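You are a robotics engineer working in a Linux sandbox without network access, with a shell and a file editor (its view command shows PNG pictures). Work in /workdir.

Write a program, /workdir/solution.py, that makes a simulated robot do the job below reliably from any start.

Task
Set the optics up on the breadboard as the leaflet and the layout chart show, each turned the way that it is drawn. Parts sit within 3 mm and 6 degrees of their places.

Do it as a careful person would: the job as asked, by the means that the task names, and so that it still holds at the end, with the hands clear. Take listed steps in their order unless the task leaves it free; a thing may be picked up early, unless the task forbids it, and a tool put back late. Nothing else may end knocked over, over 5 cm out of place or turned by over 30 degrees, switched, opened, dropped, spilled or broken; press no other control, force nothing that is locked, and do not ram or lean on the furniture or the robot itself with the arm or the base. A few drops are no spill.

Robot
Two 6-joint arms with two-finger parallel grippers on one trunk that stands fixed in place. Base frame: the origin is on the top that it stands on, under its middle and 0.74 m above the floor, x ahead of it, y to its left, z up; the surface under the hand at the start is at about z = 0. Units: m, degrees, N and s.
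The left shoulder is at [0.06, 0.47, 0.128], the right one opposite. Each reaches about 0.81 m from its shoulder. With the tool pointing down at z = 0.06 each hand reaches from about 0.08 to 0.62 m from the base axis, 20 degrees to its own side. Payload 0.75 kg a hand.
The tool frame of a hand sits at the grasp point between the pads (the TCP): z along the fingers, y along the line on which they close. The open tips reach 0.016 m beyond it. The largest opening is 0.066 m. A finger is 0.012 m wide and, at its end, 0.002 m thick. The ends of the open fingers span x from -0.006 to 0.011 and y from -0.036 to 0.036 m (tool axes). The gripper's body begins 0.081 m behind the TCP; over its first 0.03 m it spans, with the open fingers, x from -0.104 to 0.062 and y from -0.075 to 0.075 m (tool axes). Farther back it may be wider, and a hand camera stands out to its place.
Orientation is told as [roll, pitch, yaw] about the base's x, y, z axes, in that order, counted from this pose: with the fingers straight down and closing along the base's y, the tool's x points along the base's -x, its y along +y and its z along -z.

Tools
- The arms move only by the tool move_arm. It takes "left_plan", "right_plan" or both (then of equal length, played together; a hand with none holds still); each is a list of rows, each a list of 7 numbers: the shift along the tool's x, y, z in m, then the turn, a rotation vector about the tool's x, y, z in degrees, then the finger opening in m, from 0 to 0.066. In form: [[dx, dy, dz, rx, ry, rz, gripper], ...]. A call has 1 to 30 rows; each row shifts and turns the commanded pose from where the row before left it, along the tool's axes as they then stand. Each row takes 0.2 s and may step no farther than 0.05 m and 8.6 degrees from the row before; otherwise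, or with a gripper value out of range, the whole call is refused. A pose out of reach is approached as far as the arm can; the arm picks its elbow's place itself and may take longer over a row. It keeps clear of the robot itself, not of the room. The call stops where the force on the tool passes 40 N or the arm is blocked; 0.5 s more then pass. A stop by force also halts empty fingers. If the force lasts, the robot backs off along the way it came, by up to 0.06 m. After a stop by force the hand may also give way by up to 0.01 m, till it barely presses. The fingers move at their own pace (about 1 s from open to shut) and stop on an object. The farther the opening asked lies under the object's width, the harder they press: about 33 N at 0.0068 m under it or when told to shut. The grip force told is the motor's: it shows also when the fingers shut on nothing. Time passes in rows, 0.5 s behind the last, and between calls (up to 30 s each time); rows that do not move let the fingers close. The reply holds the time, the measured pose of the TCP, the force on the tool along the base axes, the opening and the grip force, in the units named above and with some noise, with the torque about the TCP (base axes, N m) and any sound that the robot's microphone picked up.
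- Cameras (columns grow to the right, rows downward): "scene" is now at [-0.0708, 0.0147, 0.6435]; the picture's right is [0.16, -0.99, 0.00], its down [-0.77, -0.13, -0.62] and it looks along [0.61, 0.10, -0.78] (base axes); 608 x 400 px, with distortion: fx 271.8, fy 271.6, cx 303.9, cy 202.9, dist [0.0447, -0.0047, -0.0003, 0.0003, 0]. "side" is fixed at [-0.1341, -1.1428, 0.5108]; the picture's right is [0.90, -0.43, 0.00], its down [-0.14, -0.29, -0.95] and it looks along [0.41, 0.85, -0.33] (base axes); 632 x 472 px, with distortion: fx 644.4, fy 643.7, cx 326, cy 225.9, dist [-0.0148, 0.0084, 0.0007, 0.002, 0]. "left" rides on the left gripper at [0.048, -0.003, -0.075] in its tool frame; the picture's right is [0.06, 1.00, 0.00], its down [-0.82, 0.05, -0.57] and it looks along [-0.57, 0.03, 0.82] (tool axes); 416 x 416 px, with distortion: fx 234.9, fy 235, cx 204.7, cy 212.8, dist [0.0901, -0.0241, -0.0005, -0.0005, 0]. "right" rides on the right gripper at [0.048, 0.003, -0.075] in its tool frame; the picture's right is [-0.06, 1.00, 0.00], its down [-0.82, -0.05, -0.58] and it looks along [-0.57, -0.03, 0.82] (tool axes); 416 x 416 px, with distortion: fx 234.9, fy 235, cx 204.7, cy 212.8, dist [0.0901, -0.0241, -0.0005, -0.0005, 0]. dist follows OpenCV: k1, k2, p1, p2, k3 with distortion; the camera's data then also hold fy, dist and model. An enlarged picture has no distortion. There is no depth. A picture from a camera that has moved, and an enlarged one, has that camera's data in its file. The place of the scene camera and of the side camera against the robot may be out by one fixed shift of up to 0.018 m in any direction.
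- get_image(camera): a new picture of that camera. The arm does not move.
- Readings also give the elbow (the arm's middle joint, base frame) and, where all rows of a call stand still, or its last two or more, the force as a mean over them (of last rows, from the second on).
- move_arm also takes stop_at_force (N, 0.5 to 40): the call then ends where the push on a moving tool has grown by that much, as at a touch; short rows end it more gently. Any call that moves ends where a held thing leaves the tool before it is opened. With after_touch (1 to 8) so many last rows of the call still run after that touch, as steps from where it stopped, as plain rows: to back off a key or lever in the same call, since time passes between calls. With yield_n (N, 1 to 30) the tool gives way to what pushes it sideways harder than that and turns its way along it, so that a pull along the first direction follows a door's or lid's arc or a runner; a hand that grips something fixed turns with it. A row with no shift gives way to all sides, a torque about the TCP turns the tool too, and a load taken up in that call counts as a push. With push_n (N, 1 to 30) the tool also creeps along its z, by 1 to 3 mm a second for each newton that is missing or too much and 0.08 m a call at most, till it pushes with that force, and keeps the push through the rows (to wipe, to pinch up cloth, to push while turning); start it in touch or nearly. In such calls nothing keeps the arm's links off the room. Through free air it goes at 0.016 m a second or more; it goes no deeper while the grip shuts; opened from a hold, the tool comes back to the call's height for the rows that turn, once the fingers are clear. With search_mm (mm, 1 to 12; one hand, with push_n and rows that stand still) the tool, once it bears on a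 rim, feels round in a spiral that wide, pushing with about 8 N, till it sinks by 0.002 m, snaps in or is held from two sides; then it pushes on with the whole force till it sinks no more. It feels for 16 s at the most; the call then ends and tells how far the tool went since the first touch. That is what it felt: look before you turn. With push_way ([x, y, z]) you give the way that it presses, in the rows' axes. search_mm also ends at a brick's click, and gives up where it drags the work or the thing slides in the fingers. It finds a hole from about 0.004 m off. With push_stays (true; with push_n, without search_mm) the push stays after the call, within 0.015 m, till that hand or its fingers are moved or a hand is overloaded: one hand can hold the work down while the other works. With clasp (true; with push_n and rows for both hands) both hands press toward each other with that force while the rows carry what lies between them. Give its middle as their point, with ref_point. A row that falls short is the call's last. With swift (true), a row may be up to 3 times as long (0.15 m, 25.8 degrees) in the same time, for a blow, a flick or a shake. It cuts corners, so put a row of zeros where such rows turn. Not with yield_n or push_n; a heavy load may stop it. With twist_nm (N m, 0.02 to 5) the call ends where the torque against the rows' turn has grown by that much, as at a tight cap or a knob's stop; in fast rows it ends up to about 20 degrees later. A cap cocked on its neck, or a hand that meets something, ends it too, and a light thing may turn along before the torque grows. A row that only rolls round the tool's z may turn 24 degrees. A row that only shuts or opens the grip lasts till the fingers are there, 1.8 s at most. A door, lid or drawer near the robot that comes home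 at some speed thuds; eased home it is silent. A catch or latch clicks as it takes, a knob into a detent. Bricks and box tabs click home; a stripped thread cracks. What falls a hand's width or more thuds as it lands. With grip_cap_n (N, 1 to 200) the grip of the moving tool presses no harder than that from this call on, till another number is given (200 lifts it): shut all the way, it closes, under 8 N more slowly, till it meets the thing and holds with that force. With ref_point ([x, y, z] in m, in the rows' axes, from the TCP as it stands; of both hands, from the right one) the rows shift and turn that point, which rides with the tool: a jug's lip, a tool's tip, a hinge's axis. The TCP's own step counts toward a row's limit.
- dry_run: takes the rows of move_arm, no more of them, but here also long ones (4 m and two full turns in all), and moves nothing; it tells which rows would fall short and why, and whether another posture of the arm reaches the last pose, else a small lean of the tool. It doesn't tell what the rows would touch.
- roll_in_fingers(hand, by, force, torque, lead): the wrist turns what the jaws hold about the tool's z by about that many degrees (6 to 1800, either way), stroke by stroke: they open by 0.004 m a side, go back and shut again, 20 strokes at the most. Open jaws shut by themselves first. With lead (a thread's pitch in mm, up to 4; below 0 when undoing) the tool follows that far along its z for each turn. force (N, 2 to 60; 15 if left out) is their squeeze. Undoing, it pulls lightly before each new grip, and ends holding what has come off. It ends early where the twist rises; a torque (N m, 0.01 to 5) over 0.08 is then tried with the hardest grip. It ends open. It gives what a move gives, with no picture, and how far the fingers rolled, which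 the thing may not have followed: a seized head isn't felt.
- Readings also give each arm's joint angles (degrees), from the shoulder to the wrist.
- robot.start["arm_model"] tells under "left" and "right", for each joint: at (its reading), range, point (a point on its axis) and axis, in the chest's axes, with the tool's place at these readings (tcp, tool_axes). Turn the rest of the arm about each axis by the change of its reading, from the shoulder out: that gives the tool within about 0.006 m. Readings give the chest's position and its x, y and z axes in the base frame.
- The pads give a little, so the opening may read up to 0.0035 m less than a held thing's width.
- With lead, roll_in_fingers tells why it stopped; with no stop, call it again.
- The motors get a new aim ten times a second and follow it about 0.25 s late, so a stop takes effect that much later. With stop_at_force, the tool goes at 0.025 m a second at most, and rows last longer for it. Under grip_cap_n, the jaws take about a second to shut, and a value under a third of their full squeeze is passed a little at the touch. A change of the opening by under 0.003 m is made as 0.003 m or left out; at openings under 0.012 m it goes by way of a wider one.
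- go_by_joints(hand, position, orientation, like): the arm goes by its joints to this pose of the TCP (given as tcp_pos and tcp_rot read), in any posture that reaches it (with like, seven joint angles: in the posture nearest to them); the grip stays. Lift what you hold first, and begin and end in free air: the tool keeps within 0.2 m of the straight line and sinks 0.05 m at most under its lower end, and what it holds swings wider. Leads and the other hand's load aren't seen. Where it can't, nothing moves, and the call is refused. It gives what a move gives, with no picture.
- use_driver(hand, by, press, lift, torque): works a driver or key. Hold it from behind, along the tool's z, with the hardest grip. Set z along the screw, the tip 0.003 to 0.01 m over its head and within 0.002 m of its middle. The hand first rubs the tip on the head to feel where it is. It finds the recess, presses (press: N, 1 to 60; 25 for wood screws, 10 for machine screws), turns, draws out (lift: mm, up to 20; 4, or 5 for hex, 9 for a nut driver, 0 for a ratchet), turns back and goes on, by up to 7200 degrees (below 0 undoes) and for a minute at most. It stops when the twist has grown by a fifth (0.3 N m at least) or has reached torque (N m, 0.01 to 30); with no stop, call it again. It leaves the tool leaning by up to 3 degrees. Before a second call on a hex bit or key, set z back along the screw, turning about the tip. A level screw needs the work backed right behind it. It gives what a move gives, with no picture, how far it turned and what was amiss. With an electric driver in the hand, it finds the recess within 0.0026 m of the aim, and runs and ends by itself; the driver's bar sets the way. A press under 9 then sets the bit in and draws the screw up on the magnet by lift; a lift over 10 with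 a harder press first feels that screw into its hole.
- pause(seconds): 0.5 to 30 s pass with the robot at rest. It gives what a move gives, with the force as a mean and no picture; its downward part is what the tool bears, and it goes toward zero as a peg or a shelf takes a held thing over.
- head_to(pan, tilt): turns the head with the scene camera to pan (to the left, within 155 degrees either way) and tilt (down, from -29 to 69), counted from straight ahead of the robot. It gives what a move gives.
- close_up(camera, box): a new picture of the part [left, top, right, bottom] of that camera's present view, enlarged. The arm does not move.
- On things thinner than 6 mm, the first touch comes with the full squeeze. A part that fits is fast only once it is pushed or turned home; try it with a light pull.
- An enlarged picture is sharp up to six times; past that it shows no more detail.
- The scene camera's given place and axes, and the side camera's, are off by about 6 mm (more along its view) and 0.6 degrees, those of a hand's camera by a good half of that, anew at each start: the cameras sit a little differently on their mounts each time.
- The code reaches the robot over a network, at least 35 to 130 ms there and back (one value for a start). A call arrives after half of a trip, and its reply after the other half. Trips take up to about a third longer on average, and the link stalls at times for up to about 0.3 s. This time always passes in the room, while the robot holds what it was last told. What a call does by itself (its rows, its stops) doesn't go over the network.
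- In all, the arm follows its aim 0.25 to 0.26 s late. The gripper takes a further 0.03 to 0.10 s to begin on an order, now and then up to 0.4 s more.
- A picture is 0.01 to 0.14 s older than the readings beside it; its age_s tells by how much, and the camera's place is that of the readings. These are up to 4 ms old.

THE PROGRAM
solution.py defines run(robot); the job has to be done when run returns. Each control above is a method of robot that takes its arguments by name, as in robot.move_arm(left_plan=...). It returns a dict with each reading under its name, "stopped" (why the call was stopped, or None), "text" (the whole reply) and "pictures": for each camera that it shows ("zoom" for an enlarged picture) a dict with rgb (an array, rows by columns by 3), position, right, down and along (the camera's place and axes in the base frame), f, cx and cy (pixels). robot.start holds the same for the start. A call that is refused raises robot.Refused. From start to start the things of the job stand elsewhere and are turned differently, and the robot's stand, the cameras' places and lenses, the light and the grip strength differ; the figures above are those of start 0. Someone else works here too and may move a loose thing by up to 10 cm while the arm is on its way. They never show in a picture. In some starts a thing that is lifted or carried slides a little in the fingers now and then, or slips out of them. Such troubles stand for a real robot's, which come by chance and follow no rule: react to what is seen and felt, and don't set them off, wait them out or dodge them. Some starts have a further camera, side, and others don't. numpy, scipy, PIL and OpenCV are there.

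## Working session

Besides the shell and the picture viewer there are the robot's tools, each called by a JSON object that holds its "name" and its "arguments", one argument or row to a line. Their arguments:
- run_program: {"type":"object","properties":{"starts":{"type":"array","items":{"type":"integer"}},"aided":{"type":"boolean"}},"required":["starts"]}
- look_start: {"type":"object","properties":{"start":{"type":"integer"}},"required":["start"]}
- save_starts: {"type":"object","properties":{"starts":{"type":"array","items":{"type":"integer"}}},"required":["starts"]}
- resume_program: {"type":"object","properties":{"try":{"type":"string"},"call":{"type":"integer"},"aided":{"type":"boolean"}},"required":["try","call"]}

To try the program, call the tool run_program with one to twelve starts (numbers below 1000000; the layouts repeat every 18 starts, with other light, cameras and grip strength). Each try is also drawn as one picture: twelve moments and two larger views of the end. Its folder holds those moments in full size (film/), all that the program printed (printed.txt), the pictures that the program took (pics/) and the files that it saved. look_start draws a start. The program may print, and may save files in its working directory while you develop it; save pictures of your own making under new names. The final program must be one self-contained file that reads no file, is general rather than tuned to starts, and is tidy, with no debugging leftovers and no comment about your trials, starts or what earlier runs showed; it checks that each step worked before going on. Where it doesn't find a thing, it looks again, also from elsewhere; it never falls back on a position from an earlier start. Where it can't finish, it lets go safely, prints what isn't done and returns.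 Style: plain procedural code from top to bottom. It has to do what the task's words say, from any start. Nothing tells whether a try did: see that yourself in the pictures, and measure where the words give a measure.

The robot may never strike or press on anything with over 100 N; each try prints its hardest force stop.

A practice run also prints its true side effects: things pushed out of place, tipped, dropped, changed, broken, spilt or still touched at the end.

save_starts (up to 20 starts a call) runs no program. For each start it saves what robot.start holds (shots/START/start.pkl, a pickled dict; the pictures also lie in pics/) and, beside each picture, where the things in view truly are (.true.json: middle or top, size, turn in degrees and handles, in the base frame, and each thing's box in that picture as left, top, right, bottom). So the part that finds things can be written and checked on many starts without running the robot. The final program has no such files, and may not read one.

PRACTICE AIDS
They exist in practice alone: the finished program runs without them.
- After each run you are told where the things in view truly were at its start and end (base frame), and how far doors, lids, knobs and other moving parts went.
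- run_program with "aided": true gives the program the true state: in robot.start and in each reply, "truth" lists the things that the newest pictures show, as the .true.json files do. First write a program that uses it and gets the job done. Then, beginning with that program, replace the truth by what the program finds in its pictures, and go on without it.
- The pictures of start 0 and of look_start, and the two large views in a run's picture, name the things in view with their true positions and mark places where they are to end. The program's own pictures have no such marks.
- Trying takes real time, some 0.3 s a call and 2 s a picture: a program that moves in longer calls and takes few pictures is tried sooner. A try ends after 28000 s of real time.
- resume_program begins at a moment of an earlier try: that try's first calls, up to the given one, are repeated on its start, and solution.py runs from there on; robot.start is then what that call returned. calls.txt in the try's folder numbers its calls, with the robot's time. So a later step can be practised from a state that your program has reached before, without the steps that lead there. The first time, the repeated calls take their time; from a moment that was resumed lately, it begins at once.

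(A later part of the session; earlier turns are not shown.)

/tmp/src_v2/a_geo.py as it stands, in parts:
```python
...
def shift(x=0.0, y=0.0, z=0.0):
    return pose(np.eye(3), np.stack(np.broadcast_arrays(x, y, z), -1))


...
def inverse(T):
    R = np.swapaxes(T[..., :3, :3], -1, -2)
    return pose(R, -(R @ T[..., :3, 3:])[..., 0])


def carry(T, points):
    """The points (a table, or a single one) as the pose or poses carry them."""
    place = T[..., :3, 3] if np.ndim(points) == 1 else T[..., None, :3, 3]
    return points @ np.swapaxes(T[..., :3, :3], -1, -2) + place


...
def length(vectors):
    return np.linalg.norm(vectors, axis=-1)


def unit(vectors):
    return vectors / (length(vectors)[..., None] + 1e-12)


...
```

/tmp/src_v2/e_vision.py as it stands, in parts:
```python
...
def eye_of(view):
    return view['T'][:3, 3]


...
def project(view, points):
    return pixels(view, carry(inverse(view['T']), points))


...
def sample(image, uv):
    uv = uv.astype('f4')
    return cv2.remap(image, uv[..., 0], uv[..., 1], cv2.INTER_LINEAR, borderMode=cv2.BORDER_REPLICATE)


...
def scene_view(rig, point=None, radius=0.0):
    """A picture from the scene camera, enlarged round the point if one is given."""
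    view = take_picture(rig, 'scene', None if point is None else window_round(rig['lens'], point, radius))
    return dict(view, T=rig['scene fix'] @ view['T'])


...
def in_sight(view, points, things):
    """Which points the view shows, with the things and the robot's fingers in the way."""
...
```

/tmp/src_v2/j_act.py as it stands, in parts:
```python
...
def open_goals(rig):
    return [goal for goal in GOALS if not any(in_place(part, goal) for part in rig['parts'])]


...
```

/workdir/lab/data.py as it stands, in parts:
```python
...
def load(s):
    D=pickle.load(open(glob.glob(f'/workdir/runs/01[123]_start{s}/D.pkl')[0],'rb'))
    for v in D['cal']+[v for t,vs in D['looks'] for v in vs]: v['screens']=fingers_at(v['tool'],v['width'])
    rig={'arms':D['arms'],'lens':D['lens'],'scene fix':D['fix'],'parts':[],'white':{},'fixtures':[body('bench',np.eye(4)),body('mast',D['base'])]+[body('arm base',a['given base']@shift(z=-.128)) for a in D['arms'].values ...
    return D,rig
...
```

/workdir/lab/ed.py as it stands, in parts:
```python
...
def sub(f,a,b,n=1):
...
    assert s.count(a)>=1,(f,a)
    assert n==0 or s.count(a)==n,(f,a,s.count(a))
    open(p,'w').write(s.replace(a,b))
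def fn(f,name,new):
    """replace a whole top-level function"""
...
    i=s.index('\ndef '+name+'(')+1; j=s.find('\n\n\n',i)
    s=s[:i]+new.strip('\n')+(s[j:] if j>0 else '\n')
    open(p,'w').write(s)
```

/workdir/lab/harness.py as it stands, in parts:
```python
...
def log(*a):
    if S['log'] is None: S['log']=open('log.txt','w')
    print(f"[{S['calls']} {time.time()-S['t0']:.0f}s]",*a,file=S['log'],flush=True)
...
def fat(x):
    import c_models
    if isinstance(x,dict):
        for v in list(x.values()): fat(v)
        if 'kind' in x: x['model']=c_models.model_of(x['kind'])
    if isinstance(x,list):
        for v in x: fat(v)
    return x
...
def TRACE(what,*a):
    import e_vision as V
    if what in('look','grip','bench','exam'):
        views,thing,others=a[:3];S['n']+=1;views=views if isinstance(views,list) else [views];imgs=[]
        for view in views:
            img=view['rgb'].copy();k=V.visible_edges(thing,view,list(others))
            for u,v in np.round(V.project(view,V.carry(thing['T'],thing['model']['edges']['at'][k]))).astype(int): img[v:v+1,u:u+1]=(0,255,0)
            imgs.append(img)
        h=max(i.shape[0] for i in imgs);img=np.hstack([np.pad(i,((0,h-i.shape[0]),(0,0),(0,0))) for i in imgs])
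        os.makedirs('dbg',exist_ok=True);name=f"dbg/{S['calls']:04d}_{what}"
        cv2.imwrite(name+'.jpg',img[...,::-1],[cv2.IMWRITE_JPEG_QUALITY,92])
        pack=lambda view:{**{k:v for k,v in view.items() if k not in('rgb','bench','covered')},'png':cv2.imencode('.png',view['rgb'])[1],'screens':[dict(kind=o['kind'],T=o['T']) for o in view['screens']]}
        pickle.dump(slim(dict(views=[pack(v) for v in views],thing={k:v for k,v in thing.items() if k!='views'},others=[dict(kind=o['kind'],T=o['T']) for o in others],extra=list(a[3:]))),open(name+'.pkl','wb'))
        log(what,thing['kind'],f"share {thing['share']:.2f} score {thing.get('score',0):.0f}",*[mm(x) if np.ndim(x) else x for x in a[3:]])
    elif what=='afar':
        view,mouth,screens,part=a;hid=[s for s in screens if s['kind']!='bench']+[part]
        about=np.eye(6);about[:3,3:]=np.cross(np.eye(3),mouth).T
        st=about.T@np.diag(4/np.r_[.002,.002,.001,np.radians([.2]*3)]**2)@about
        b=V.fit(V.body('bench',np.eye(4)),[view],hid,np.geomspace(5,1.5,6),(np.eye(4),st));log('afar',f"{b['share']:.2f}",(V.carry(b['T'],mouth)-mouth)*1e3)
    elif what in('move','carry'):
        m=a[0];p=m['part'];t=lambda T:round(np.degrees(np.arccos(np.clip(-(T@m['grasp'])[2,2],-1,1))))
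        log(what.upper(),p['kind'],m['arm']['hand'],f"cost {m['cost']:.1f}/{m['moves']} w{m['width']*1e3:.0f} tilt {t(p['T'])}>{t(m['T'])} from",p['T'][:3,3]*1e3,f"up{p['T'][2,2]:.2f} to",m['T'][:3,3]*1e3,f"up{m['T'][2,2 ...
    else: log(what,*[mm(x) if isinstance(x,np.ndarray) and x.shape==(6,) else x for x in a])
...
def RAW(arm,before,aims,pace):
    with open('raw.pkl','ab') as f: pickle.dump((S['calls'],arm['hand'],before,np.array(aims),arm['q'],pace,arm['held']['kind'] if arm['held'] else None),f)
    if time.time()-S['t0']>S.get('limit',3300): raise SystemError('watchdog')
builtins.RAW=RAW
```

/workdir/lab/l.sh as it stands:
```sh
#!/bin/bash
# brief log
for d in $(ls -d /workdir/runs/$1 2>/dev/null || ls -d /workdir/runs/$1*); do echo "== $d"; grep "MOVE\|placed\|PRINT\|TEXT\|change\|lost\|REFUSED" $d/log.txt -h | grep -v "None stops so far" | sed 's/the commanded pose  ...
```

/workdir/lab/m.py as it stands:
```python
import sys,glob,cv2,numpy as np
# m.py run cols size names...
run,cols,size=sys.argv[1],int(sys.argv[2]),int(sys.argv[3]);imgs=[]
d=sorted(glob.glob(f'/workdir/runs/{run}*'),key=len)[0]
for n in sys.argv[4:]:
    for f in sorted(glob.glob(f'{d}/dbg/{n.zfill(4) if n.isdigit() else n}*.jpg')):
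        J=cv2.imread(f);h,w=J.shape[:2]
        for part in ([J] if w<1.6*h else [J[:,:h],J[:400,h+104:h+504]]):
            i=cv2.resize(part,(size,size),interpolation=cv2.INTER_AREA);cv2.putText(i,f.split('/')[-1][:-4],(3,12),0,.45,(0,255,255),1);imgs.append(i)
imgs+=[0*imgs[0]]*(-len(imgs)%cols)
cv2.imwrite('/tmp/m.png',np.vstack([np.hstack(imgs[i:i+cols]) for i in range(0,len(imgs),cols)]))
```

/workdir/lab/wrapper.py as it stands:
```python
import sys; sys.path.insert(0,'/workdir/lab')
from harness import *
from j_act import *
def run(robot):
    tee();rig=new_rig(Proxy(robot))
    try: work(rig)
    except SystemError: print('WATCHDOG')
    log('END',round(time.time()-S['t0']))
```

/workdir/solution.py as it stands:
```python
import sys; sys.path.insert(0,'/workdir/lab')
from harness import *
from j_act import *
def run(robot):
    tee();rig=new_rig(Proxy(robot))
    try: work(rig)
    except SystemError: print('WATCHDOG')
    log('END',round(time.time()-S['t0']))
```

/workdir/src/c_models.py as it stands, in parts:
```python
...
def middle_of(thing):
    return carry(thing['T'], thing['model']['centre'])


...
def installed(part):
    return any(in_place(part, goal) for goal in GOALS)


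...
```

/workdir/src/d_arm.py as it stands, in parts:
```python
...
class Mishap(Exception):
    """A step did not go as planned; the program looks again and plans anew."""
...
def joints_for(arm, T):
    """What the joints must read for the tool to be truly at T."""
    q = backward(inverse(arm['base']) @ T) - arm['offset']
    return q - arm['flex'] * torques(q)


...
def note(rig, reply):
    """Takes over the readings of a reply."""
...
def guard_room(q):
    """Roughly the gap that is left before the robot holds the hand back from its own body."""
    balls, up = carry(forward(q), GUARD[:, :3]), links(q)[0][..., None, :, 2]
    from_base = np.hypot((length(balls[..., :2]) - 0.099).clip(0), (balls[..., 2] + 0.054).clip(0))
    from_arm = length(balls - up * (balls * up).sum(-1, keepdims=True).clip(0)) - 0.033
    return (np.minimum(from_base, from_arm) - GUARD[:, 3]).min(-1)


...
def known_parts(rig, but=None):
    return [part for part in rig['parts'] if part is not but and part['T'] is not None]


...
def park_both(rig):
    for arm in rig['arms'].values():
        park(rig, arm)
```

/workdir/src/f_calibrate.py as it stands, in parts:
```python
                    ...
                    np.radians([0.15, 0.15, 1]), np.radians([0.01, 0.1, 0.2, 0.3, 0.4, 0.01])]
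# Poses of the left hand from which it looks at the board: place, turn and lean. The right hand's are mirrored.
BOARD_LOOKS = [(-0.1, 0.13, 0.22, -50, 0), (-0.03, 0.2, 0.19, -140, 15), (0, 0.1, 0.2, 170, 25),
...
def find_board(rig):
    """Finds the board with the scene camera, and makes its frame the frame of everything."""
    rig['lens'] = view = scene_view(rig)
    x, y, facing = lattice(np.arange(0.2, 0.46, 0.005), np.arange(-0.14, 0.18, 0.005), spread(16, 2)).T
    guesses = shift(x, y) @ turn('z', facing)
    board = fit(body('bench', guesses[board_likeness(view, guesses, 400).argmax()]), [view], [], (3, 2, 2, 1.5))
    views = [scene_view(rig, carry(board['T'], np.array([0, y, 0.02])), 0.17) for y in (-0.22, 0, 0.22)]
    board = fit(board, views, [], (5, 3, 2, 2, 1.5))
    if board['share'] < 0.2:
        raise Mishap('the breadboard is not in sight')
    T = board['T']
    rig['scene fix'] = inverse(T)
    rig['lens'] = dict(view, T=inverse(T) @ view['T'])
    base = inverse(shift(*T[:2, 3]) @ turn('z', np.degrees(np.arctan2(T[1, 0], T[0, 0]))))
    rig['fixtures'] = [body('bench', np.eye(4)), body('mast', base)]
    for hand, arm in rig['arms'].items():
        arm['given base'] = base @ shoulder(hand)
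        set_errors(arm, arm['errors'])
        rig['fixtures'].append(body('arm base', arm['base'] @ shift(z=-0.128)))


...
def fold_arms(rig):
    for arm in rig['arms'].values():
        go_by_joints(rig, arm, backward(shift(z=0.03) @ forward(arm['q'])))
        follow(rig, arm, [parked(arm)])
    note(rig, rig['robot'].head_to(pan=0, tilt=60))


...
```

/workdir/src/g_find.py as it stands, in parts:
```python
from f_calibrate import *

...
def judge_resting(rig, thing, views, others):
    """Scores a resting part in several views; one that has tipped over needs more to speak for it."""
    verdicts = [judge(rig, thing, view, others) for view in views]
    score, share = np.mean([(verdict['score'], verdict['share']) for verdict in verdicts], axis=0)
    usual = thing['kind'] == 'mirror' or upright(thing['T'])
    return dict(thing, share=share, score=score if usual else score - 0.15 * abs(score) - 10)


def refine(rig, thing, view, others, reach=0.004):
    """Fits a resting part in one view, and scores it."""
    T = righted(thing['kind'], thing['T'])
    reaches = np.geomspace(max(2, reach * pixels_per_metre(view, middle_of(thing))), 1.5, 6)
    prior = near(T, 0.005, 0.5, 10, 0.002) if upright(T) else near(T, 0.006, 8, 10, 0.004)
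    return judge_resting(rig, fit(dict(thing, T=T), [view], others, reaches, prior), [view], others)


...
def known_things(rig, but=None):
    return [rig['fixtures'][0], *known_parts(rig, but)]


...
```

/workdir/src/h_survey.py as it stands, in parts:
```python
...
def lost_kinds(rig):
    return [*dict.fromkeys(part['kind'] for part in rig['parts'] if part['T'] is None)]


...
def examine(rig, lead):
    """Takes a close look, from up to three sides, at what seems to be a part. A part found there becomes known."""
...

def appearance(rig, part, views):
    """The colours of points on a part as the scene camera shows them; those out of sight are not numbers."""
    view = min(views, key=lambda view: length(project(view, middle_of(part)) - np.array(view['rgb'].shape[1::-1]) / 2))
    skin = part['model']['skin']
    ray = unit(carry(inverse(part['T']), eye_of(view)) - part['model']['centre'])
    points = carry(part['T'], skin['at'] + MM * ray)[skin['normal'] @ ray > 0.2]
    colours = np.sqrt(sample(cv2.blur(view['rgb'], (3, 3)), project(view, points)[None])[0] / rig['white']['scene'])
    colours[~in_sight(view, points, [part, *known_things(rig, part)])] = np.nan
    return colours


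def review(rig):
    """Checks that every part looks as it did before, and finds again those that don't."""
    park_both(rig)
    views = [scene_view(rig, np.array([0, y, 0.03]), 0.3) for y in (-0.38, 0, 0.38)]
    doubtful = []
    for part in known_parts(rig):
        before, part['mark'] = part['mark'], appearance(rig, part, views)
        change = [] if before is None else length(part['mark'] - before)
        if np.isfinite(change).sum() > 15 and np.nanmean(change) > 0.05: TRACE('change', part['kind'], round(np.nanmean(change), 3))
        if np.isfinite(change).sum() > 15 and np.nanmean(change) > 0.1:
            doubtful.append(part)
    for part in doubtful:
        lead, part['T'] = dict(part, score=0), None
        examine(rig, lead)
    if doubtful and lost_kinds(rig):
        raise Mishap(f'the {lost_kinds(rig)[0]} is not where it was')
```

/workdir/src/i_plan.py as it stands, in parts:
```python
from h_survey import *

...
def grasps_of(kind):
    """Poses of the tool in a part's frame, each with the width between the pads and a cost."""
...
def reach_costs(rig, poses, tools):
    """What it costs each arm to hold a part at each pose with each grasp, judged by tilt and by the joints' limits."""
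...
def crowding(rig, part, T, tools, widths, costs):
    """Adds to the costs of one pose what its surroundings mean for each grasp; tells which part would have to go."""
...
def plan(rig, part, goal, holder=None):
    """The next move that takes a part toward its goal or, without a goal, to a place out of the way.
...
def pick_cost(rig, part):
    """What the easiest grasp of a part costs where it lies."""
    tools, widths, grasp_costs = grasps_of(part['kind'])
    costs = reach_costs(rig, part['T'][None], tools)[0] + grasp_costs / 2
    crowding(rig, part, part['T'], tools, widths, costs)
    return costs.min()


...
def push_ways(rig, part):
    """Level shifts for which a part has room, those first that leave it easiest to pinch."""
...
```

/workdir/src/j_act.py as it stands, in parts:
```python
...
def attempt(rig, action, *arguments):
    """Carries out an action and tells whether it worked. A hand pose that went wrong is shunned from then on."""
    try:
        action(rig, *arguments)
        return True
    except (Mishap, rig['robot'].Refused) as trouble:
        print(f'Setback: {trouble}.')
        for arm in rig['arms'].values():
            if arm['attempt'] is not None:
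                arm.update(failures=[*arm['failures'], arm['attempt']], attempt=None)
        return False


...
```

```bash
cd /workdir; cp -r src /tmp/src_v3; cat lab/ed.py lab/build.py; cat > /tmp/e.py <<'EOF'
from ed import *
fn('h_survey','appearance','''def most_central(views, part):
    return min(views, key=lambda view: length(project(view, middle_of(part)) - np.array(view['rgb'].shape[1::-1]) / 2))


def appearance(rig, part, view):
    """The colours of points on a part as the scene camera shows them; those out of sight are not numbers."""
    skin = part['model']['skin']
    ray = unit(carry(inverse(part['T']), eye_of(view)) - part['model']['centre'])
    points = carry(part['T'], skin['at'] + MM * ray)[skin['normal'] @ ray > 0.2]
    colours = np.sqrt(sample(cv2.blur(view['rgb'], (3, 3)), project(view, points)[None])[0] / rig['white']['scene'])
    colours[~in_sight(view, points, [part, *known_things(rig, part)])] = np.nan
    return colours


def looks_changed(rig, part, view):
    before, part['mark'] = part['mark'], appearance(rig, part, view)
    change = [] if before is None else length(part['mark'] - before)
    if np.isfinite(change).sum() > 15 and np.nanmean(change) > 0.05: TRACE('change', part['kind'], round(np.nanmean(change), 3))
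    return np.isfinite(change).sum() > 15 and np.nanmean(change) > 0.1


def looks_askew(rig, part, view):
    """Whether a part that was put in its place clearly shows outside it."""
    others = known_things(rig, part)
    seen = refine(rig, part, view, others)
    gain = seen['score'] - judge_resting(rig, part, [view], others)['score']
    TRACE('askew', part['kind'], gap(part['T'], seen['T']), round(seen['share'], 2), round(gain))
    return gain > 20 and not installed(seen)
''')
fn('h_survey','review','''def review(rig):
    """Checks that every part looks as it did before, and finds again those that don't."""
    park_both(rig)
    wide = [scene_view(rig, np.array([0, y, 0.03]), 0.3) for y in (-0.38, 0, 0.38)]
    close = [scene_view(rig, np.array([0, y, 0.07]), 0.135) for y in (-0.09, 0.09)]
    doubtful = [part for part in known_parts(rig) if looks_changed(rig, part, most_central(wide, part))
                or (installed(part) and looks_askew(rig, part, most_central(close, part)))]
    for part in doubtful:
        lead, part['T'] = dict(part, score=0), None
        examine(rig, lead)
    if doubtful and lost_kinds(rig):
        raise Mishap(f'the {lost_kinds(rig)[0]} is not where it was')
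''')
sub('f_calibrate',"""    rig['lens'] = view = scene_view(rig)
""","""    rig['scene fix'] = np.eye(4)
    view = rig['lens'] = scene_view(rig)
""")
sub('f_calibrate',"""    note(rig, rig['robot'].head_to(pan=0, tilt=60))
""","")
sub('f_calibrate','''    """Finds the board with the scene camera, and makes its frame the frame of everything."""
''','''    """Finds the board with the scene camera, and makes its frame the frame of everything."""
    pan, tilt = HEAD_POSES[rig['tries']['bearings'] % len(HEAD_POSES)]
    note(rig, rig['robot'].head_to(pan=pan, tilt=tilt))
    rig['tries']['bearings'] += 1
''')
sub('f_calibrate',"""# Poses of the left hand from""","""HEAD_POSES = [(0, 60), (6, 56), (-6, 64)]
# Poses of the left hand from""")
sub('j_act',"""    except (Mishap, rig['robot'].Refused) as trouble:
""","""    except (Mishap, rig['robot'].Refused, ValueError, IndexError, cv2.error) as trouble:
        TRACE('trouble', trouble)
""")
EOF
cd lab; PYTHONPATH=. python /tmp/e.py
python - <<'EOF'
import re
p='/workdir/lab/harness.py';s=open(p).read()
s=s.replace("    elif what=='afar':","    elif what=='trouble':\n        if type(a[0]).__name__ not in('Mishap','Refused'): log('PRINT BUG',traceback.format_exc())\n    elif what=='afar':")
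s=s.replace("S.get('limit',3300)","S.get('limit',2000)")
open(p,'w').write(s)
EOF
cd /workdir; export OMP_NUM_THREADS=1 OPENBLAS_NUM_THREADS=1; python -c "
import sys; sys.path.insert(0,'lab'); import harness, j_act"; cp lab/wrapper.py solution.py
```

```text
import sys
def sub(f,a,b,n=1):
    p='/workdir/src/'+f.replace('.py','')+'.py'; s=open(p).read()
    assert s.count(a)>=1,(f,a)
    assert n==0 or s.count(a)==n,(f,a,s.count(a))
    open(p,'w').write(s.replace(a,b))
def fn(f,name,new):
    """replace a whole top-level function"""
    p='/workdir/src/'+f.replace('.py','')+'.py'; s=open(p).read()
    i=s.index('\ndef '+name+'(')+1; j=s.find('\n\n\n',i)
    s=s[:i]+new.strip('\n')+(s[j:] if j>0 else '\n')
    open(p,'w').write(s)
import glob,re
out=[]
for f in sorted(glob.glob('/workdir/src/[a-j]_*.py')):
    lines=[l for l in open(f).read().split('\n') if not re.match(r'from [a-j]_\w+ import',l) and not re.search(r'\b(TRACE|SNAP|RAW)\(',l) and l.strip()!="before = arm['q'], arm['aim']"]
    out.append('\n'.join(lines).strip('\n'))
s='\n\n\n'.join(out)+'\n'
s=s.replace("def run(robot):\n    rig = new_rig(robot)\n    work(rig)\n\n\ndef work(rig):\n    checked = False\n","def run(robot):\n    rig, checked = new_rig(robot), False\n")
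open('/workdir/solution.py','w').write(s)
print(len(s.split('\n')),'lines; long:',[i+1 for i,l in enumerate(s.split('\n')) if len(l)>120])
compile(s,'s','exec')
```

{"name": "run_program", "arguments": {
  "starts": [1,2,12,6]
}}

```text
start 1: the program ran to its end; ended at 1365 s after 1122 calls; force stops 0; side effects: none; picture: runs/026_start1/film.png
truly, at the start (base frame, m): fibre collimator middle [0.179, -0.188, 0.039], turned -129.0 degrees; half-wave plate middle [0.368, 0.291, 0.049], turned -112.0 degrees; brass iris middle [0.347, -0.333, 0.017], turned -43.0 degrees; silver mirror middle [0.228, 0.274, 0.018], turned 66.0 degrees; silver mirror middle [0.495, -0.16, 0.029], turned -20.0 degrees; silver mirror middle [0.339, 0.18, 0.017], turned -95.0 degrees; quarter-wave plate middle [0.252, -0.196, 0.053], turned 125.0 degrees; focusing lens middle [0.495, -0.014, 0.053], turned 63.0 degrees; red photodiode middle [0.204, 0.384, 0.047], turned -84.0 degrees; beam dump middle [0.2, -0.088, 0.039], turned -100.0 degrees; optical isolator middle [0.493, -0.433, 0.013], turned -34.0 degrees; splitter cube middle [0.175, 0.076, 0.015], turned -33.0 degrees; vapour cell middle [0.175, -0.287, 0.014], turned 176.0 degrees; magnetic shield middle [0.525, 0.36, 0.017], turned 91.0 degrees; filter block middle [0.165, -0.353, 0.018], turned -136.0 degrees; layout chart middle [0.641, -0.299, 0.133], turned -90.0 degrees
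truly, at the end (base frame, m): fibre collimator middle [0.46, 0.119, 0.06], turned 0.0 degrees; half-wave plate middle [0.46, -0.02, 0.061], turned -178.0 degrees; brass iris middle [0.46, -0.09, 0.065], turned 0.0 degrees; silver mirror middle [0.3, -0.225, 0.062], turned 135.0 degrees; silver mirror middle [0.465, -0.225, 0.062], turned -135.0 degrees; silver mirror middle [0.305, 0.133, 0.062], turned 0.0 degrees; quarter-wave plate middle [0.305, 0.024, 0.061], turned 179.0 degrees; focusing lens middle [0.36, -0.149, 0.061], turned 91.0 degrees; red photodiode middle [0.412, -0.15, 0.067], turned -90.0 degrees; beam dump middle [0.25, -0.15, 0.06], turned 90.0 degrees; optical isolator middle [0.46, 0.05, 0.083], turned -90.0 degrees; splitter cube middle [0.305, -0.15, 0.083], turned -90.0 degrees; vapour cell middle [0.305, -0.058, 0.083], turned -90.0 degrees; magnetic shield middle [0.305, -0.057, 0.085], turned 89.0 degrees; filter block middle [0.305, 0.074, 0.083], turned -1.0 degrees
Setback: the splitter cube is not where it was.
All parts are set up as the chart shows.

start 2: the program ran to its end; ended at 1022 s after 753 calls; force stops 0; side effects: none; picture: runs/026_start2/film.png
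truly, at the start (base frame, m): fibre collimator middle [0.187, -0.205, 0.039], turned 5.0 degrees; half-wave plate middle [0.193, 0.422, 0.014], turned 78.0 degrees; brass iris middle [0.496, -0.246, 0.045], turned -36.0 degrees; silver mirror middle [0.215, 0.5, 0.019], turned -32.0 degrees; silver mirror middle [0.362, -0.206, 0.022], turned 44.0 degrees; silver mirror middle [0.37, 0.275, 0.017], turned -94.0 degrees; quarter-wave plate middle [0.436, -0.127, 0.053], turned 123.0 degrees; focusing lens middle [0.172, 0.203, 0.041], turned 54.0 degrees; red photodiode middle [0.307, 0.458, 0.047], turned 46.0 degrees; beam dump middle [0.108, 0.082, 0.013], turned 172.0 degrees; optical isolator middle [0.359, -0.375, 0.013], turned -30.0 degrees; splitter cube middle [0.283, 0.596, 0.015], turned -66.0 degrees; vapour cell middle [0.425, -0.486, 0.014], turned 103.0 degrees; magnetic shield middle [0.087, 0.238, 0.017], turned 179.0 degrees; filter block middle [0.191, -0.365, 0.018], turned -139.0 degrees; layout chart middle [0.639, -0.27, 0.133], turned -88.0 degrees
truly, at the end (base frame, m): fibre collimator middle [0.46, 0.219, 0.06], turned 0.0 degrees; half-wave plate middle [0.177, 0.456, 0.009], turned -11.0 degrees; brass iris middle [0.46, 0.01, 0.065], turned -1.0 degrees; silver mirror middle [0.227, 0.514, 0.019], turned -59.0 degrees; silver mirror middle [0.362, -0.206, 0.022], turned 44.0 degrees; silver mirror middle [0.37, 0.275, 0.017], turned -94.0 degrees; quarter-wave plate middle [0.436, -0.127, 0.053], turned 123.0 degrees; focusing lens middle [0.172, 0.203, 0.041], turned 54.0 degrees; red photodiode middle [0.307, 0.458, 0.047], turned 46.0 degrees; beam dump middle [0.108, 0.082, 0.013], turned 172.0 degrees; optical isolator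 middle [0.46, 0.15, 0.083], turned -90.0 degrees; splitter cube middle [0.283, 0.596, 0.015], turned -66.0 degrees; vapour cell middle [0.425, -0.486, 0.014], turned 103.0 degrees; magnetic shield middle [0.087, 0.238, 0.017], turned 179.0 degrees; filter block middle [0.191, -0.365, 0.018], turned -139.0 degrees; leaflet middle [0.609, 0.377, 0.133], turned -79.0 degrees
Setback: there is no way to move the half-wave plate.
Setback: there is no way to move the half-wave plate.
Setback: there is no way to move the half-wave plate.
Setback: there is no way to move the half-wave plate.
Setback: there is no way to move the half-wave plate.
Setback: there is no way to move the half-wave plate.
Setback: there is no way to move the half-wave plate.
Setback: there is no way to move the half-wave plate.
Setback: there is no way to move the half-wave plate.
Setback: there is no way to move the half-wave plate.
Setback: there is no way to move the half-wave plate.
Not done: half-wave plate at (100, 30) mm; lens at (0, -100) mm; photodiode at (52, -100) mm; mirror at (100, -170) mm; mirror at (-55, -170) mm; quarter-wave plate at (-55, 75) mm; filter at (-55, 125) mm; mirror at (-55, 175) mm; vapour cell at (-55, -8) mm; beam dump at (-112, -100) mm; splitter cube at (-55, -100) mm; shield at (-55, -8) mm.

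start 12: the program ran to its end; ended at 1886 s after 1522 calls; force stops 0; side effects: none; picture: runs/026_start12/film.png
truly, at the start (base frame, m): fibre collimator middle [0.397, -0.186, 0.052], turned 105.0 degrees; half-wave plate middle [0.187, 0.061, 0.041], turned -18.0 degrees; brass iris middle [0.474, -0.458, 0.045], turned 20.0 degrees; silver mirror middle [0.484, 0.214, 0.026], turned 118.0 degrees; silver mirror middle [0.297, -0.301, 0.024], turned -136.0 degrees; silver mirror middle [0.26, 0.349, 0.024], turned 65.0 degrees; quarter-wave plate middle [0.348, -0.069, 0.053], turned 28.0 degrees; focusing lens middle [0.346, 0.12, 0.053], turned 131.0 degrees; red photodiode middle [0.383, 0.005, 0.025], turned 92.0 degrees; beam dump middle [0.423, -0.038, 0.052], turned 83.0 degrees; optical isolator middle [0.128, -0.285, 0.013], turned 101.0 degrees; splitter cube middle [0.175, 0.276, 0.015], turned -117.0 degrees; vapour cell middle [0.212, -0.396, 0.014], turned -12.0 degrees; magnetic shield middle [0.092, 0.276, 0.017], turned -12.0 degrees; filter block middle [0.252, -0.475, 0.018], turned -46.0 degrees; leaflet middle [0.644, 0.296, 0.133], turned -85.0 degrees
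truly, at the end (base frame, m): fibre collimator middle [0.46, 0.169, 0.06], turned 0.0 degrees; half-wave plate middle [0.46, 0.03, 0.061], turned -1.0 degrees; brass iris middle [0.46, -0.039, 0.065], turned 1.0 degrees; silver mirror middle [0.305, 0.183, 0.062], turned 0.0 degrees; silver mirror middle [0.466, -0.175, 0.062], turned -135.0 degrees; silver mirror middle [0.3, -0.176, 0.062], turned 135.0 degrees; quarter-wave plate middle [0.305, 0.074, 0.061], turned 0.0 degrees; focusing lens middle [0.36, -0.1, 0.061], turned 90.0 degrees; red photodiode middle [0.412, -0.1, 0.067], turned -90.0 degrees; beam dump middle [0.25, -0.1, 0.06], turned 89.0 degrees; optical isolator middle [0.46, 0.1, 0.083], turned -90.0 degrees; splitter cube middle [0.306, -0.1, 0.083], turned 90.0 degrees; vapour cell middle [0.305, -0.007, 0.083], turned -90.0 degrees; magnetic shield middle [0.306, -0.009, 0.085], turned 90.0 degrees; filter block middle [0.305, 0.125, 0.083], turned -180.0 degrees
Setback: the isolator is not where it was.
Setback: the shield is not where it was.
Setback: no shield is in sight.
All parts are set up as the chart shows.

start 6: the program ran to its end; ended at 1584 s after 1206 calls; force stops 1, the hardest at 59 N; side effects: none; picture: runs/026_start6/film.png
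truly, at the start (base frame, m): fibre collimator middle [0.531, -0.142, 0.039], turned -80.0 degrees; half-wave plate middle [0.234, 0.243, 0.053], turned 145.0 degrees; brass iris middle [0.53, -0.06, 0.045], turned 15.0 degrees; silver mirror middle [0.224, 0.4, 0.019], turned -7.0 degrees; silver mirror middle [0.204, -0.136, 0.019], turned -179.0 degrees; silver mirror middle [0.523, 0.219, 0.012], turned -154.0 degrees; quarter-wave plate middle [0.418, -0.058, 0.053], turned 173.0 degrees; focusing lens middle [0.421, 0.401, 0.049], turned -85.0 degrees; red photodiode middle [0.2, 0.35, 0.047], turned 135.0 degrees; beam dump middle [0.381, -0.334, 0.039], turned -145.0 degrees; optical isolator middle [0.457, -0.335, 0.013], turned 33.0 degrees; splitter cube middle [0.399, 0.623, 0.015], turned -9.0 degrees; vapour cell middle [0.121, -0.226, 0.014], turned -63.0 degrees; magnetic shield middle [0.401, 0.545, 0.017], turned -4.0 degrees; filter block middle [0.342, -0.393, 0.018], turned -79.0 degrees; layout chart middle [0.669, -0.125, 0.133], turned -90.0 degrees
truly, at the end (base frame, m): fibre collimator middle [0.46, 0.269, 0.06], turned 0.0 degrees; half-wave plate middle [0.46, 0.13, 0.061], turned -178.0 degrees; brass iris middle [0.46, 0.06, 0.065], turned -2.0 degrees; silver mirror middle [0.3, -0.075, 0.062], turned 135.0 degrees; silver mirror middle [0.305, 0.283, 0.062], turned 0.0 degrees; silver mirror middle [0.466, -0.076, 0.062], turned -135.0 degrees; quarter-wave plate middle [0.305, 0.174, 0.061], turned 180.0 degrees; focusing lens middle [0.36, 0.0, 0.061], turned 90.0 degrees; red photodiode middle [0.411, 0.0, 0.067], turned -90.0 degrees; beam dump middle [0.249, 0.0, 0.06], turned 90.0 degrees; optical isolator middle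 [0.46, 0.2, 0.083], turned -90.0 degrees; splitter cube middle [0.305, 0.0, 0.083], turned -91.0 degrees; vapour cell middle [0.305, 0.093, 0.083], turned 90.0 degrees; magnetic shield middle [0.305, 0.092, 0.085], turned -90.0 degrees; filter block middle [0.305, 0.224, 0.083], turned 0.0 degrees; leaflet middle [0.645, 0.332, 0.133], turned -88.0 degrees
Setback: the mirror is not where it was.
Setback: the left arm stopped in row 2 (left hand): the force on the tool passed its limit at 59 N (the readings are from after the stop); the commanded pose is now the measured one.
Setback: the mirror is not where it was.
All parts are set up as the chart shows.
```

```bash
cd /workdir; lab/l.sh 026_start2; grep -v "sink\|glide\|afar\|bench\|askew" runs/026_start2/log.txt | sed -n 1,200p | cut -c1-170 | grep -n "push\|exam\|MOVE\|PRINT" | head -70
```

```text
== /workdir/runs/026_start2
[170 228s] iris right 3.0/1 w37 26>26 to [100. -40. 20.] => [ 0.3 -0.4 0.2 0.1 -0. -0.2]
[272 330s] change mirror 0.134
[301 395s] PRINT Setback: there is no way to move the half-wave plate.
[339 424s] isolator right 4.1/2 w26 2>0 to [-200. -50. 0.] => [ 0.4 -0.1 -0.3 -0. -0. -0.1]
[372 448s] isolator left 2.1/1 w26 0>0 to [100. 100. 69.6] => [ 0.2 1.1 -0.5 0.3 0.1 0.2]
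[414 477s] fibre collimator left 3.3/1 w34 45>45 to [100. 170. 20.] => [ 0.5 -0.4 0. -0.2 -0.3 -0.2]
[456 531s] PRINT Setback: there is no way to move the half-wave plate.
[489 587s] PRINT Setback: there is no way to move the half-wave plate.
[522 636s] PRINT Setback: there is no way to move the half-wave plate.
[555 687s] PRINT Setback: there is no way to move the half-wave plate.
[588 743s] PRINT Setback: there is no way to move the half-wave plate.
[621 788s] PRINT Setback: there is no way to move the half-wave plate.
[654 834s] PRINT Setback: there is no way to move the half-wave plate.
[687 880s] PRINT Setback: there is no way to move the half-wave plate.
[720 930s] PRINT Setback: there is no way to move the half-wave plate.
[753 976s] PRINT Setback: there is no way to move the half-wave plate.
[753 976s] PRINT Not done: half-wave plate at (100, 30) mm; lens at (0, -100) mm; photodiode at (52, -100) mm; mirror at (100, -170) mm; mirror at (-5
1:[81 76s] exam splitter cube share 0.81 score 254 [-76.4 546.5  14.4   1.    1.  262.6]
2:[86 78s] exam isolator share 0.77 score 258 [   0.1 -424.7   12.6    1.     1.   191.9]
3:[89 80s] exam quarter-wave plate share 0.70 score 182 [  76.7 -176.5   52.6    1.     1.   187.8]
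4:[92 82s] exam filter share 0.83 score 136 [-168.4 -414.3   17.9    1.     1.   183.4]
5:[97 85s] exam photodiode share 0.83 score 169 [-52.1 408.1  45.5   1.    1.  165.5]
6:[100 87s] exam fibre collimator share 0.66 score 198 [-173.5 -255.    39.5    1.     1.   138.1]
7:[105 92s] exam iris share 0.61 score 124 [ 135.7 -295.7   44.     1.     1.   134. ]
8:[113 99s] exam half-wave plate share 0.65 score 104 [-167.   372.5   12.6    2.     0.2   70.7]
9:[121 184s] exam mirror share 0.61 score 270 [   0.5 -255.9   25.6    2.     0.1  344.7]
10:[129 196s] exam mirror share 0.72 score 247 [ 10.  225.8  16.7   2.   -0.  269.9]
11:[138 205s] exam shield share 0.57 score 56 [-272.5  188.9   15.     3.     1.   258.7]
12:[146 209s] exam vapour cell share 0.58 score 157 [  65.5 -534.6   13.3    2.     1.   168.6]
13:[154 218s] exam mirror share 0.73 score 346 [-144.8  450.3   18.8    2.    -0.   144.7]
14:[157 220s] exam lens share 0.72 score 86 [-188.5  153.6   37.9    1.     1.    83.6]
15:[163 224s] exam beam dump share 0.61 score 188 [-252.4   32.2   11.8    2.     0.1   38.1]
17:[170 228s] MOVE iris right cost 3.0/1 w37 tilt 26>26 from [ 135.6 -295.7   -0.8] up1.00 to [100. -40.  20.] up1.00
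31:[213 261s] push half-wave plate left [-24.   0.   0.]
32:[229 274s] exam half-wave plate share 0.67 score 166 [-180.   374.    12.6    2.     0.2    0. ]
34:[249 311s] push half-wave plate left [-12.   20.8   0. ]
35:[265 326s] exam half-wave plate share 0.73 score 117 [-184.9  386.8    9.1    2.    -0.1    0. ]
38:[278 337s] exam mirror share 0.70 score 326 [-142.1  454.3   19.2    2.    -0.     0. ]
39:[278 355s] push half-wave plate left [ 4.2 23.6  0. ]
40:[294 367s] exam half-wave plate share 0.68 score 91 [-182.9  407.1    9.5    2.    -0.1    0. ]
42:[301 395s] PRINT Setback: there is no way to move the half-wave plate.
44:[327 414s] exam half-wave plate share 0.68 score 90 [-182.6  407.1    9.7    2.    -0.1  104.6]
46:[339 424s] MOVE isolator right cost 4.1/2 w26 tilt 2>0 from [   0.5 -424.8   -0.4] up1.00 to [-200.  -50.    0.] up1.00
58:[372 448s] MOVE isolator left cost 2.1/1 w26 tilt 0>0 from [-199.6  -49.8   -0.3] up1.00 to [100.  100.   69.6] up1.00
71:[414 477s] MOVE fibre collimator left cost 3.3/1 w34 tilt 45>45 from [-173.7 -253.9    0.2] up1.00 to [100. 170.  20.] up1.00
85:[456 531s] PRINT Setback: there is no way to move the half-wave plate.
87:[482 553s] exam half-wave plate share 0.64 score 85 [-183.3  406.8    8.2    2.    -0.1  106.1]
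88:[489 587s] PRINT Setback: there is no way to move the half-wave plate.
90:[515 605s] exam half-wave plate share 0.66 score 87 [-182.7  407.1   10.4    2.    -0.1  103.8]
91:[522 636s] PRINT Setback: there is no way to move the half-wave plate.
93:[548 657s] exam half-wave plate share 0.61 score 77 [-183.3  406.6    8.2    2.    -0.1  104.7]
94:[555 687s] PRINT Setback: there is no way to move the half-wave plate.
96:[581 709s] exam half-wave plate share 0.66 score 89 [-182.8  406.8    9.5    2.    -0.1  105.7]
97:[588 743s] PRINT Setback: there is no way to move the half-wave plate.
99:[614 764s] exam half-wave plate share 0.67 score 87 [-182.8  407.1   10.     2.    -0.1  104.8]
100:[621 788s] PRINT Setback: there is no way to move the half-wave plate.
102:[647 807s] exam half-wave plate share 0.67 score 90 [-183.   406.6    9.4    2.    -0.1  105.3]
103:[654 834s] PRINT Setback: there is no way to move the half-wave plate.
105:[680 852s] exam half-wave plate share 0.67 score 88 [-182.7  407.1    9.6    2.    -0.1  106.1]
106:[687 880s] PRINT Setback: there is no way to move the half-wave plate.
108:[713 898s] exam half-wave plate share 0.67 score 88 [-182.9  407.     9.8    2.    -0.1  104.5]
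109:[720 930s] PRINT Setback: there is no way to move the half-wave plate.
111:[746 949s] exam half-wave plate share 0.67 score 90 [-182.7  407.1   10.1    2.    -0.1  106. ]
112:[753 976s] PRINT Setback: there is no way to move the half-wave plate.
113:[753 976s] PRINT Not done: half-wave plate at (100, 30) mm; lens at (0, -100) mm; photodiode at (52, -100) mm; mirror at (100, -170) mm; mirror at (-55, -170) mm; quarter
```

View /workdir/runs/026_start2/film.png

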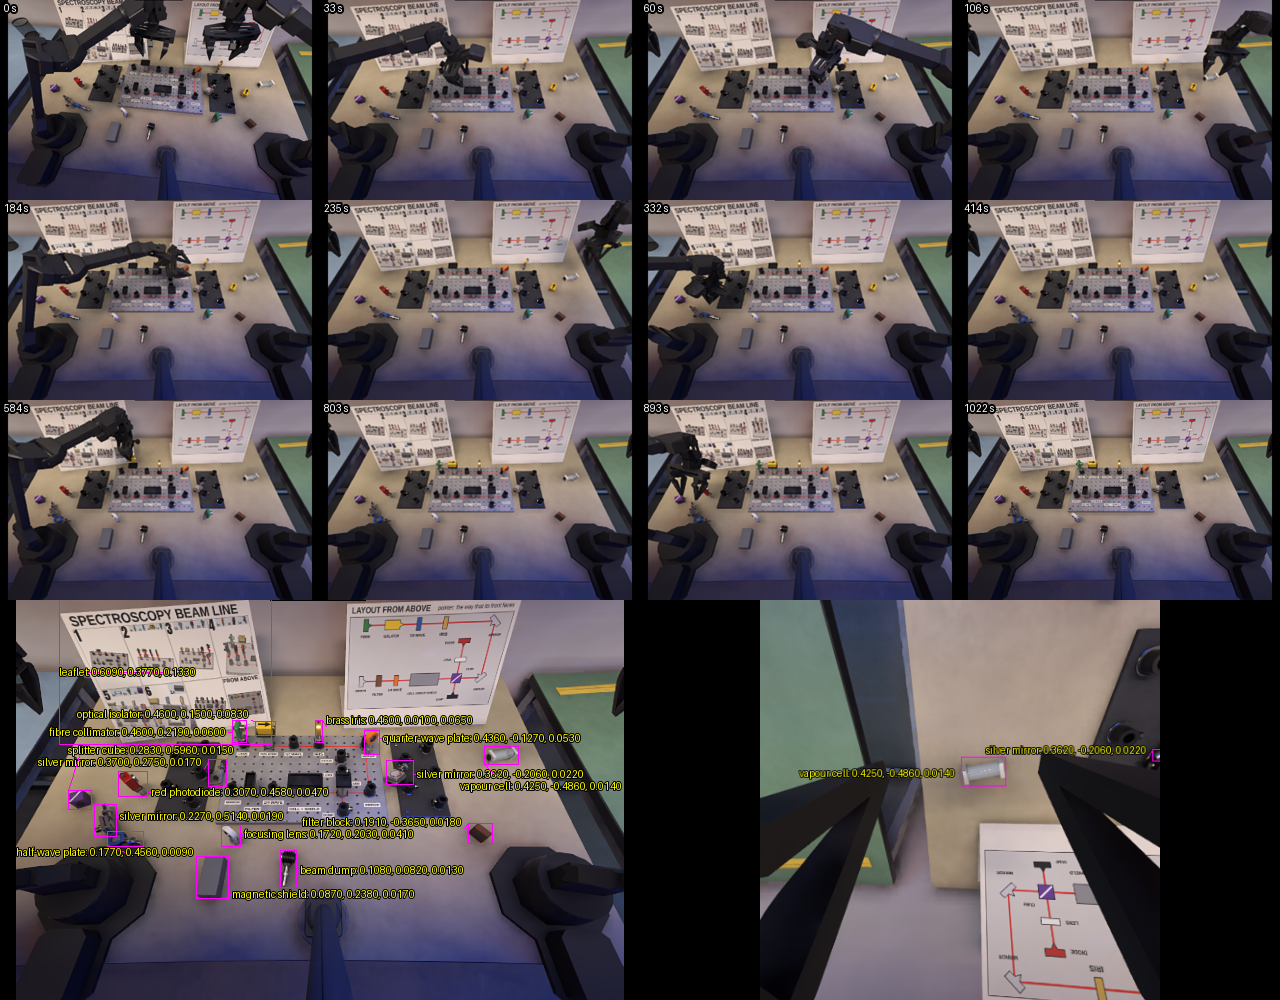

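```bash
cd /workdir; cat lab/p1.py; cat lab/p2.py; ls runs/026_start2/*.pkl; sed -n 205,232p runs/026_start2/calls.txt | cut -c1-200; grep -n "dry_run" runs/026_start2/calls.txt | head -30 | cut -c1-100
```

```text
from data import *
from i_plan import *
def setup(s):
    D,rig=load(s);M=from_above(D['tiles'],(-.45,-.8),(.5,.8),1600);G=pickle.load(open(f'gt{s}.pkl','rb'));find_easels(rig,M)
    rig['parts']=[body(k,T,mark=None) for k,T,q in G];[a.update(failures=[]) for a in rig['arms'].values()];return rig
import i_plan
i_plan.robot_agrees=lambda rig,arm,tools: guard_room(joints_for(arm,tools)).min()>0
def main(s):
    rig=setup(s);out=[];t0=time.time()
    for goal in GOALS:
        log=[]
        for n in range(8):
            if any(in_place(p,goal) for p in rig['parts']): break
            t=time.time();m=min((plan(rig,p,goal) for p in rig['parts'] if p['kind']==goal['kind'] and not installed(p)),key=lambda m:m['cost'])
            if m['cost']==np.inf: log.append('FAIL');break
            for d in range(3):
                if m.get('blocker'): log.append('blk:'+m['blocker']['kind'][:4]);m=plan(rig,m['blocker'],None)
            if m['cost']==np.inf: log.append('FAILb');break
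            a=m['part']['T']@m['grasp'];b=m['T']@m['grasp']
            log.append(f"{m['arm']['hand'][0]}{m['cost']:.1f}/{m['moves']} {np.degrees(np.arccos(-a[2,2])):.0f}>{np.degrees(np.arccos(-b[2,2])):.0f}"+(f" {time.time()-t:.0f}s" if time.time()-t>5 else ''));m['part']['T']=m['T']
        out.append(goal['kind'][:4]+' '+','.join(log))
    print(s,round(time.time()-t0),' | '.join(out),flush=True)
if __name__=='__main__':
    for s in sys.argv[1:]: main(int(s))
"""monte carlo: a dropped part anywhere"""
from p1 import *
import copy
def scene(seed):
    r=np.random.default_rng(seed);s=int(r.integers(10))
    if s not in C: C[s]=setup(s)
    rig=dict(C[s]);rig['parts']=[dict(p) for p in rig['parts']];rig['tries']=Counter();rig['busy']=[(0,0)];k=int(r.integers(len(GOALS)))
    for a in rig['arms'].values(): a.update(jams=0)
    for g in GOALS[:k]: next(p for p in rig['parts'] if p['kind']==g['kind'] and not installed(p))['T']=g['T']
    goal=GOALS[k];part=next(p for p in rig['parts'] if p['kind']==goal['kind'] and not installed(p))
    for p in rig['parts']:
        if p is not part and not installed(p) and not stands_free(p,known_parts(rig,p)): p['T']=None
    for p in rig['parts']:
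        if p is not part and p['kind']==goal['kind'] and not installed(p): p['T']=None
    ways=resting_ways(part['kind']);ways=ways[1:][ways[1:,2]>-.5] if part['kind'] in POSTED else ways
    while True:
        share=r.random();xy=share*goal['T'][:2,3]+(1-share)*part['T'][:2,3]+r.normal(0,.04,2)
        T=shift(*xy)@rested(part['kind'],ways[[r.integers(len(ways))]],np.array([r.uniform(0,360)]))[0]
        T=righted(part['kind'],T);pts=carry(T,outline_of(part['kind']));h=plate_height(pts)
        if np.ptp(h)>0: continue
        T=shift(z=h[0])@T
        if clearances(carry(shift(z=.002)@T,outline_of(part['kind']))[None],0,surroundings(rig,part)).min()>0.0005: break
    part['T']=T;return s,rig,goal,part
C={}
def trial(seed):
    s,rig,goal,part=scene(seed);T0=part['T'];log=[];t=time.time()
    for n in range(8):
        if in_place(part,goal): break
        try:
            m=next_move(rig,goal)
            if m['cost']==np.inf or m['blocker']:
                a,tool,step=plan_push(rig,m['part']);m['part']['T']=shift(*step-.004*unit(step))@m['part']['T'];log.append(f"push{m['part']['kind'][:4]}{(step*1e3).round()}");continue
        except Mishap as e: log.append('FAIL '+str(e)[-22:]);break
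        log.append(f"{'' if m['part'] is part else m['part']['kind'][:4]+':'}{m['arm']['hand'][0]}{m['cost']:.0f}");m['part']['T']=m['T']
    ok=in_place(part,goal)
    if not ok or len(log)>3 or 'push' in ' '.join(log): print(seed,s,goal['kind'][:6],'at',(middle_of(dict(part,T=T0))*1e3).round(),'up',T0[2,:3].round(1),' '.join(log),'OK' if ok else '***',f'{time.time()-t:.0f}s',flush=True)
    return ok
if __name__=='__main__':
    a,b=map(int,sys.argv[1:3]);R=[trial(i) for i in range(a,b)];print('ok',sum(R),'of',len(R))
runs/026_start2/raw.pkl
runs/026_start2/snap163.pkl
runs/026_start2/snap205.pkl
runs/026_start2/snap229.pkl
runs/026_start2/snap265.pkl
runs/026_start2/snap294.pkl
runs/026_start2/snap301.pkl
runs/026_start2/snap334.pkl
runs/026_start2/snap365.pkl
runs/026_start2/snap409.pkl
runs/026_start2/snap451.pkl
runs/026_start2/snap456.pkl
runs/026_start2/snap489.pkl
runs/026_start2/snap522.pkl
runs/026_start2/snap555.pkl
runs/026_start2/snap588.pkl
runs/026_start2/snap621.pkl
runs/026_start2/snap654.pkl
runs/026_start2/snap687.pkl
runs/026_start2/snap720.pkl
205 313.2 s close_up
206 313.4 s close_up
207 313.5 s close_up
208 313.6 s close_up
209 313.7 s close_up
210 313.8 s close_up
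211 314.6 s dry_run
212 314.7 s dry_run
213 314.8 s dry_run
214 325.5 s move_arm
215 331.7 s move_arm
216 333.1 s move_arm
217 334.1 s move_arm
218 335.9 s move_arm
219 336.8 s move_arm
220 338.8 s move_arm
221 345.0 s move_arm
222 346.6 s move_arm
223 347.4 s go_by_joints
224 349.2 s move_arm
225 350.3 s pause
226 350.4 s close_up
227 353.0 s move_arm
228 354.1 s pause
229 354.2 s close_up
230 357.4 s move_arm
231 358.2 s go_by_joints
232 358.3 s close_up
211:211 314.6 s dry_run
212:212 314.7 s dry_run
213:213 314.8 s dry_run
237:237 365.3 s dry_run
238:238 367.9 s dry_run
239:239 370.4 s dry_run
240:240 371.5 s dry_run
241:241 372.8 s dry_run
242:242 372.9 s dry_run
243:243 373.1 s dry_run
244:244 373.2 s dry_run
245:245 373.6 s dry_run
246:246 373.7 s dry_run
247:247 373.8 s dry_run
248:248 373.9 s dry_run
249:249 374.1 s dry_run
```

```bash
cd /workdir/lab; export OMP_NUM_THREADS=1 OPENBLAS_NUM_THREADS=1; cat > t1.py <<'EOF'
import sys,pickle,time
from harness import *
import harness
harness.log=lambda *a:None
from j_act import *
import i_plan
rig=fat(pickle.load(open(sys.argv[1],'rb')))
lim=float(sys.argv[3]) if len(sys.argv)>3 else 0
def ag(rig,arm,tools):
    g=guard_room(joints_for(arm,tools)).min();print('   agree?',arm['hand'],round(g*1e3,1));return g>lim
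i_plan.robot_agrees=ag
part=[p for p in rig['parts'] if p['kind'].startswith(sys.argv[2])][0]
goal=[g for g in open_goals(rig) if g['kind']==part['kind']][0]
print(part['T'].round(3)*1e3)
tools,widths,gc=grasps_of(part['kind'])
c=reach_costs(rig,part['T'][None],tools)[0]+gc/2
print('finite',np.isfinite(c).sum(1));bl=crowding(rig,part,part['T'],tools,widths,c);print('finite',np.isfinite(c).sum(1))
for side,arm in enumerate(rig['arms'].values()):
  for j in np.argsort(c[side])[:25]:
    if np.isfinite(c[side,j]):
        t=part['T']@tools[j];q=joints_for(arm,t)
        print(arm['hand'],j,f'{c[side,j]:.1f} w{widths[j]*1e3:.0f}',carry(tools[j],FINGERTIP)*1e3,tools[j][:3,2].round(2)*100,'tilt',np.degrees(np.arccos(-t[2,2])).round(),'guard',(guard_room(q)*1e3).round(),bl.get(j,{}).get('kind'))
m=plan(rig,part,goal);print(m['cost'],m.get('moves'),m['blocker'] and m['blocker']['kind'])
EOF
python t1.py ../runs/026_start2/snap205.pkl half -0.012
```

```text
[[ 976.   64.  209. -176.]
 [-218.  191.  957.  334.]
 [  22. -979.  200.    4.]
 [   0.    0.    0. 1000.]]
finite [177   0]
finite [3 0]
left 670 12.2 w37 [ 3.   2.1 59.9] [  0.  71. -71.] tilt 33.0 guard -7.0 mirror
left 282 12.3 w37 [ 0.   2.1 59.9] [  0.  71. -71.] tilt 33.0 guard -8.0 mirror
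left 1057 13.1 w37 [-3.   2.1 59.9] [  0.  71. -71.] tilt 33.0 guard -9.0 mirror
   agree? left -11.6
   agree? left 338.4
   agree? left -11.6
   agree? left 338.4
   agree? left -11.6
   agree? left 338.4
15.045877814292908 1 mirror
```

```bash
cd /workdir/lab; export OMP_NUM_THREADS=1 OPENBLAS_NUM_THREADS=1; ls ../runs/025*; head -c 1500 ../runs/025*/printed.txt; cat > t2.py <<'EOF'
import sys,pickle,time
from harness import *
import harness
harness.log=lambda *a:None
from j_act import *
import i_plan
rig=fat(pickle.load(open(sys.argv[1],'rb')))
part=[p for p in rig['parts'] if p['kind'].startswith(sys.argv[2])][0]
t=time.time();W=push_ways(rig,part);print(time.time()-t)
others=known_parts(rig,part)
for step in W[:14]: print(step*1e3,pick_cost(dict(rig, parts=others), dict(part, T=shift(*step) @ part['T'])))
EOF
python t2.py ../runs/026_start2/snap205.pkl half; python m.py 026_start2 2 500 0113_exam 0229_exam
```

```text
calls.txt
film
film.png
pics
printed.txt
probe.pkl
raw.pkl
solution.py
left hand would fall short: row 29 (row 29: the arm would meet the robot's body; short by 0.009 m and 0.0 degrees; no clear posture reaches the last pose from here)
5.614721059799194
[ 27.5 -47.6   0. ] 1.5912935939790238
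[ 42.1 -35.4   0. ] 1.4554268499897451
[ 17.5 -30.3   0. ] 2.650298429078637
[ 26.8 -22.5   0. ] 2.621564633926459
[  9.6 -54.2   0. ] 2.240853291707803
[ -9.6 -54.2   0. ] 2.3345573925060723
[  6.1 -34.5   0. ] 3.0209634667450542
[ 32.9 -12.    0. ] 2.9273334054730498
[51.7 18.8  0. ] 1.435638907335297
[ 15.3 -12.9   0. ] 4.318748144425346
[ 51.7 -18.8   0. ] 2.7923612022879056
[ -6.1 -34.5   0. ] 3.895776746175298
[ 10.  -17.3   0. ] 4.353647515820292
[35.  0.  0.] 3.474523115537729
```

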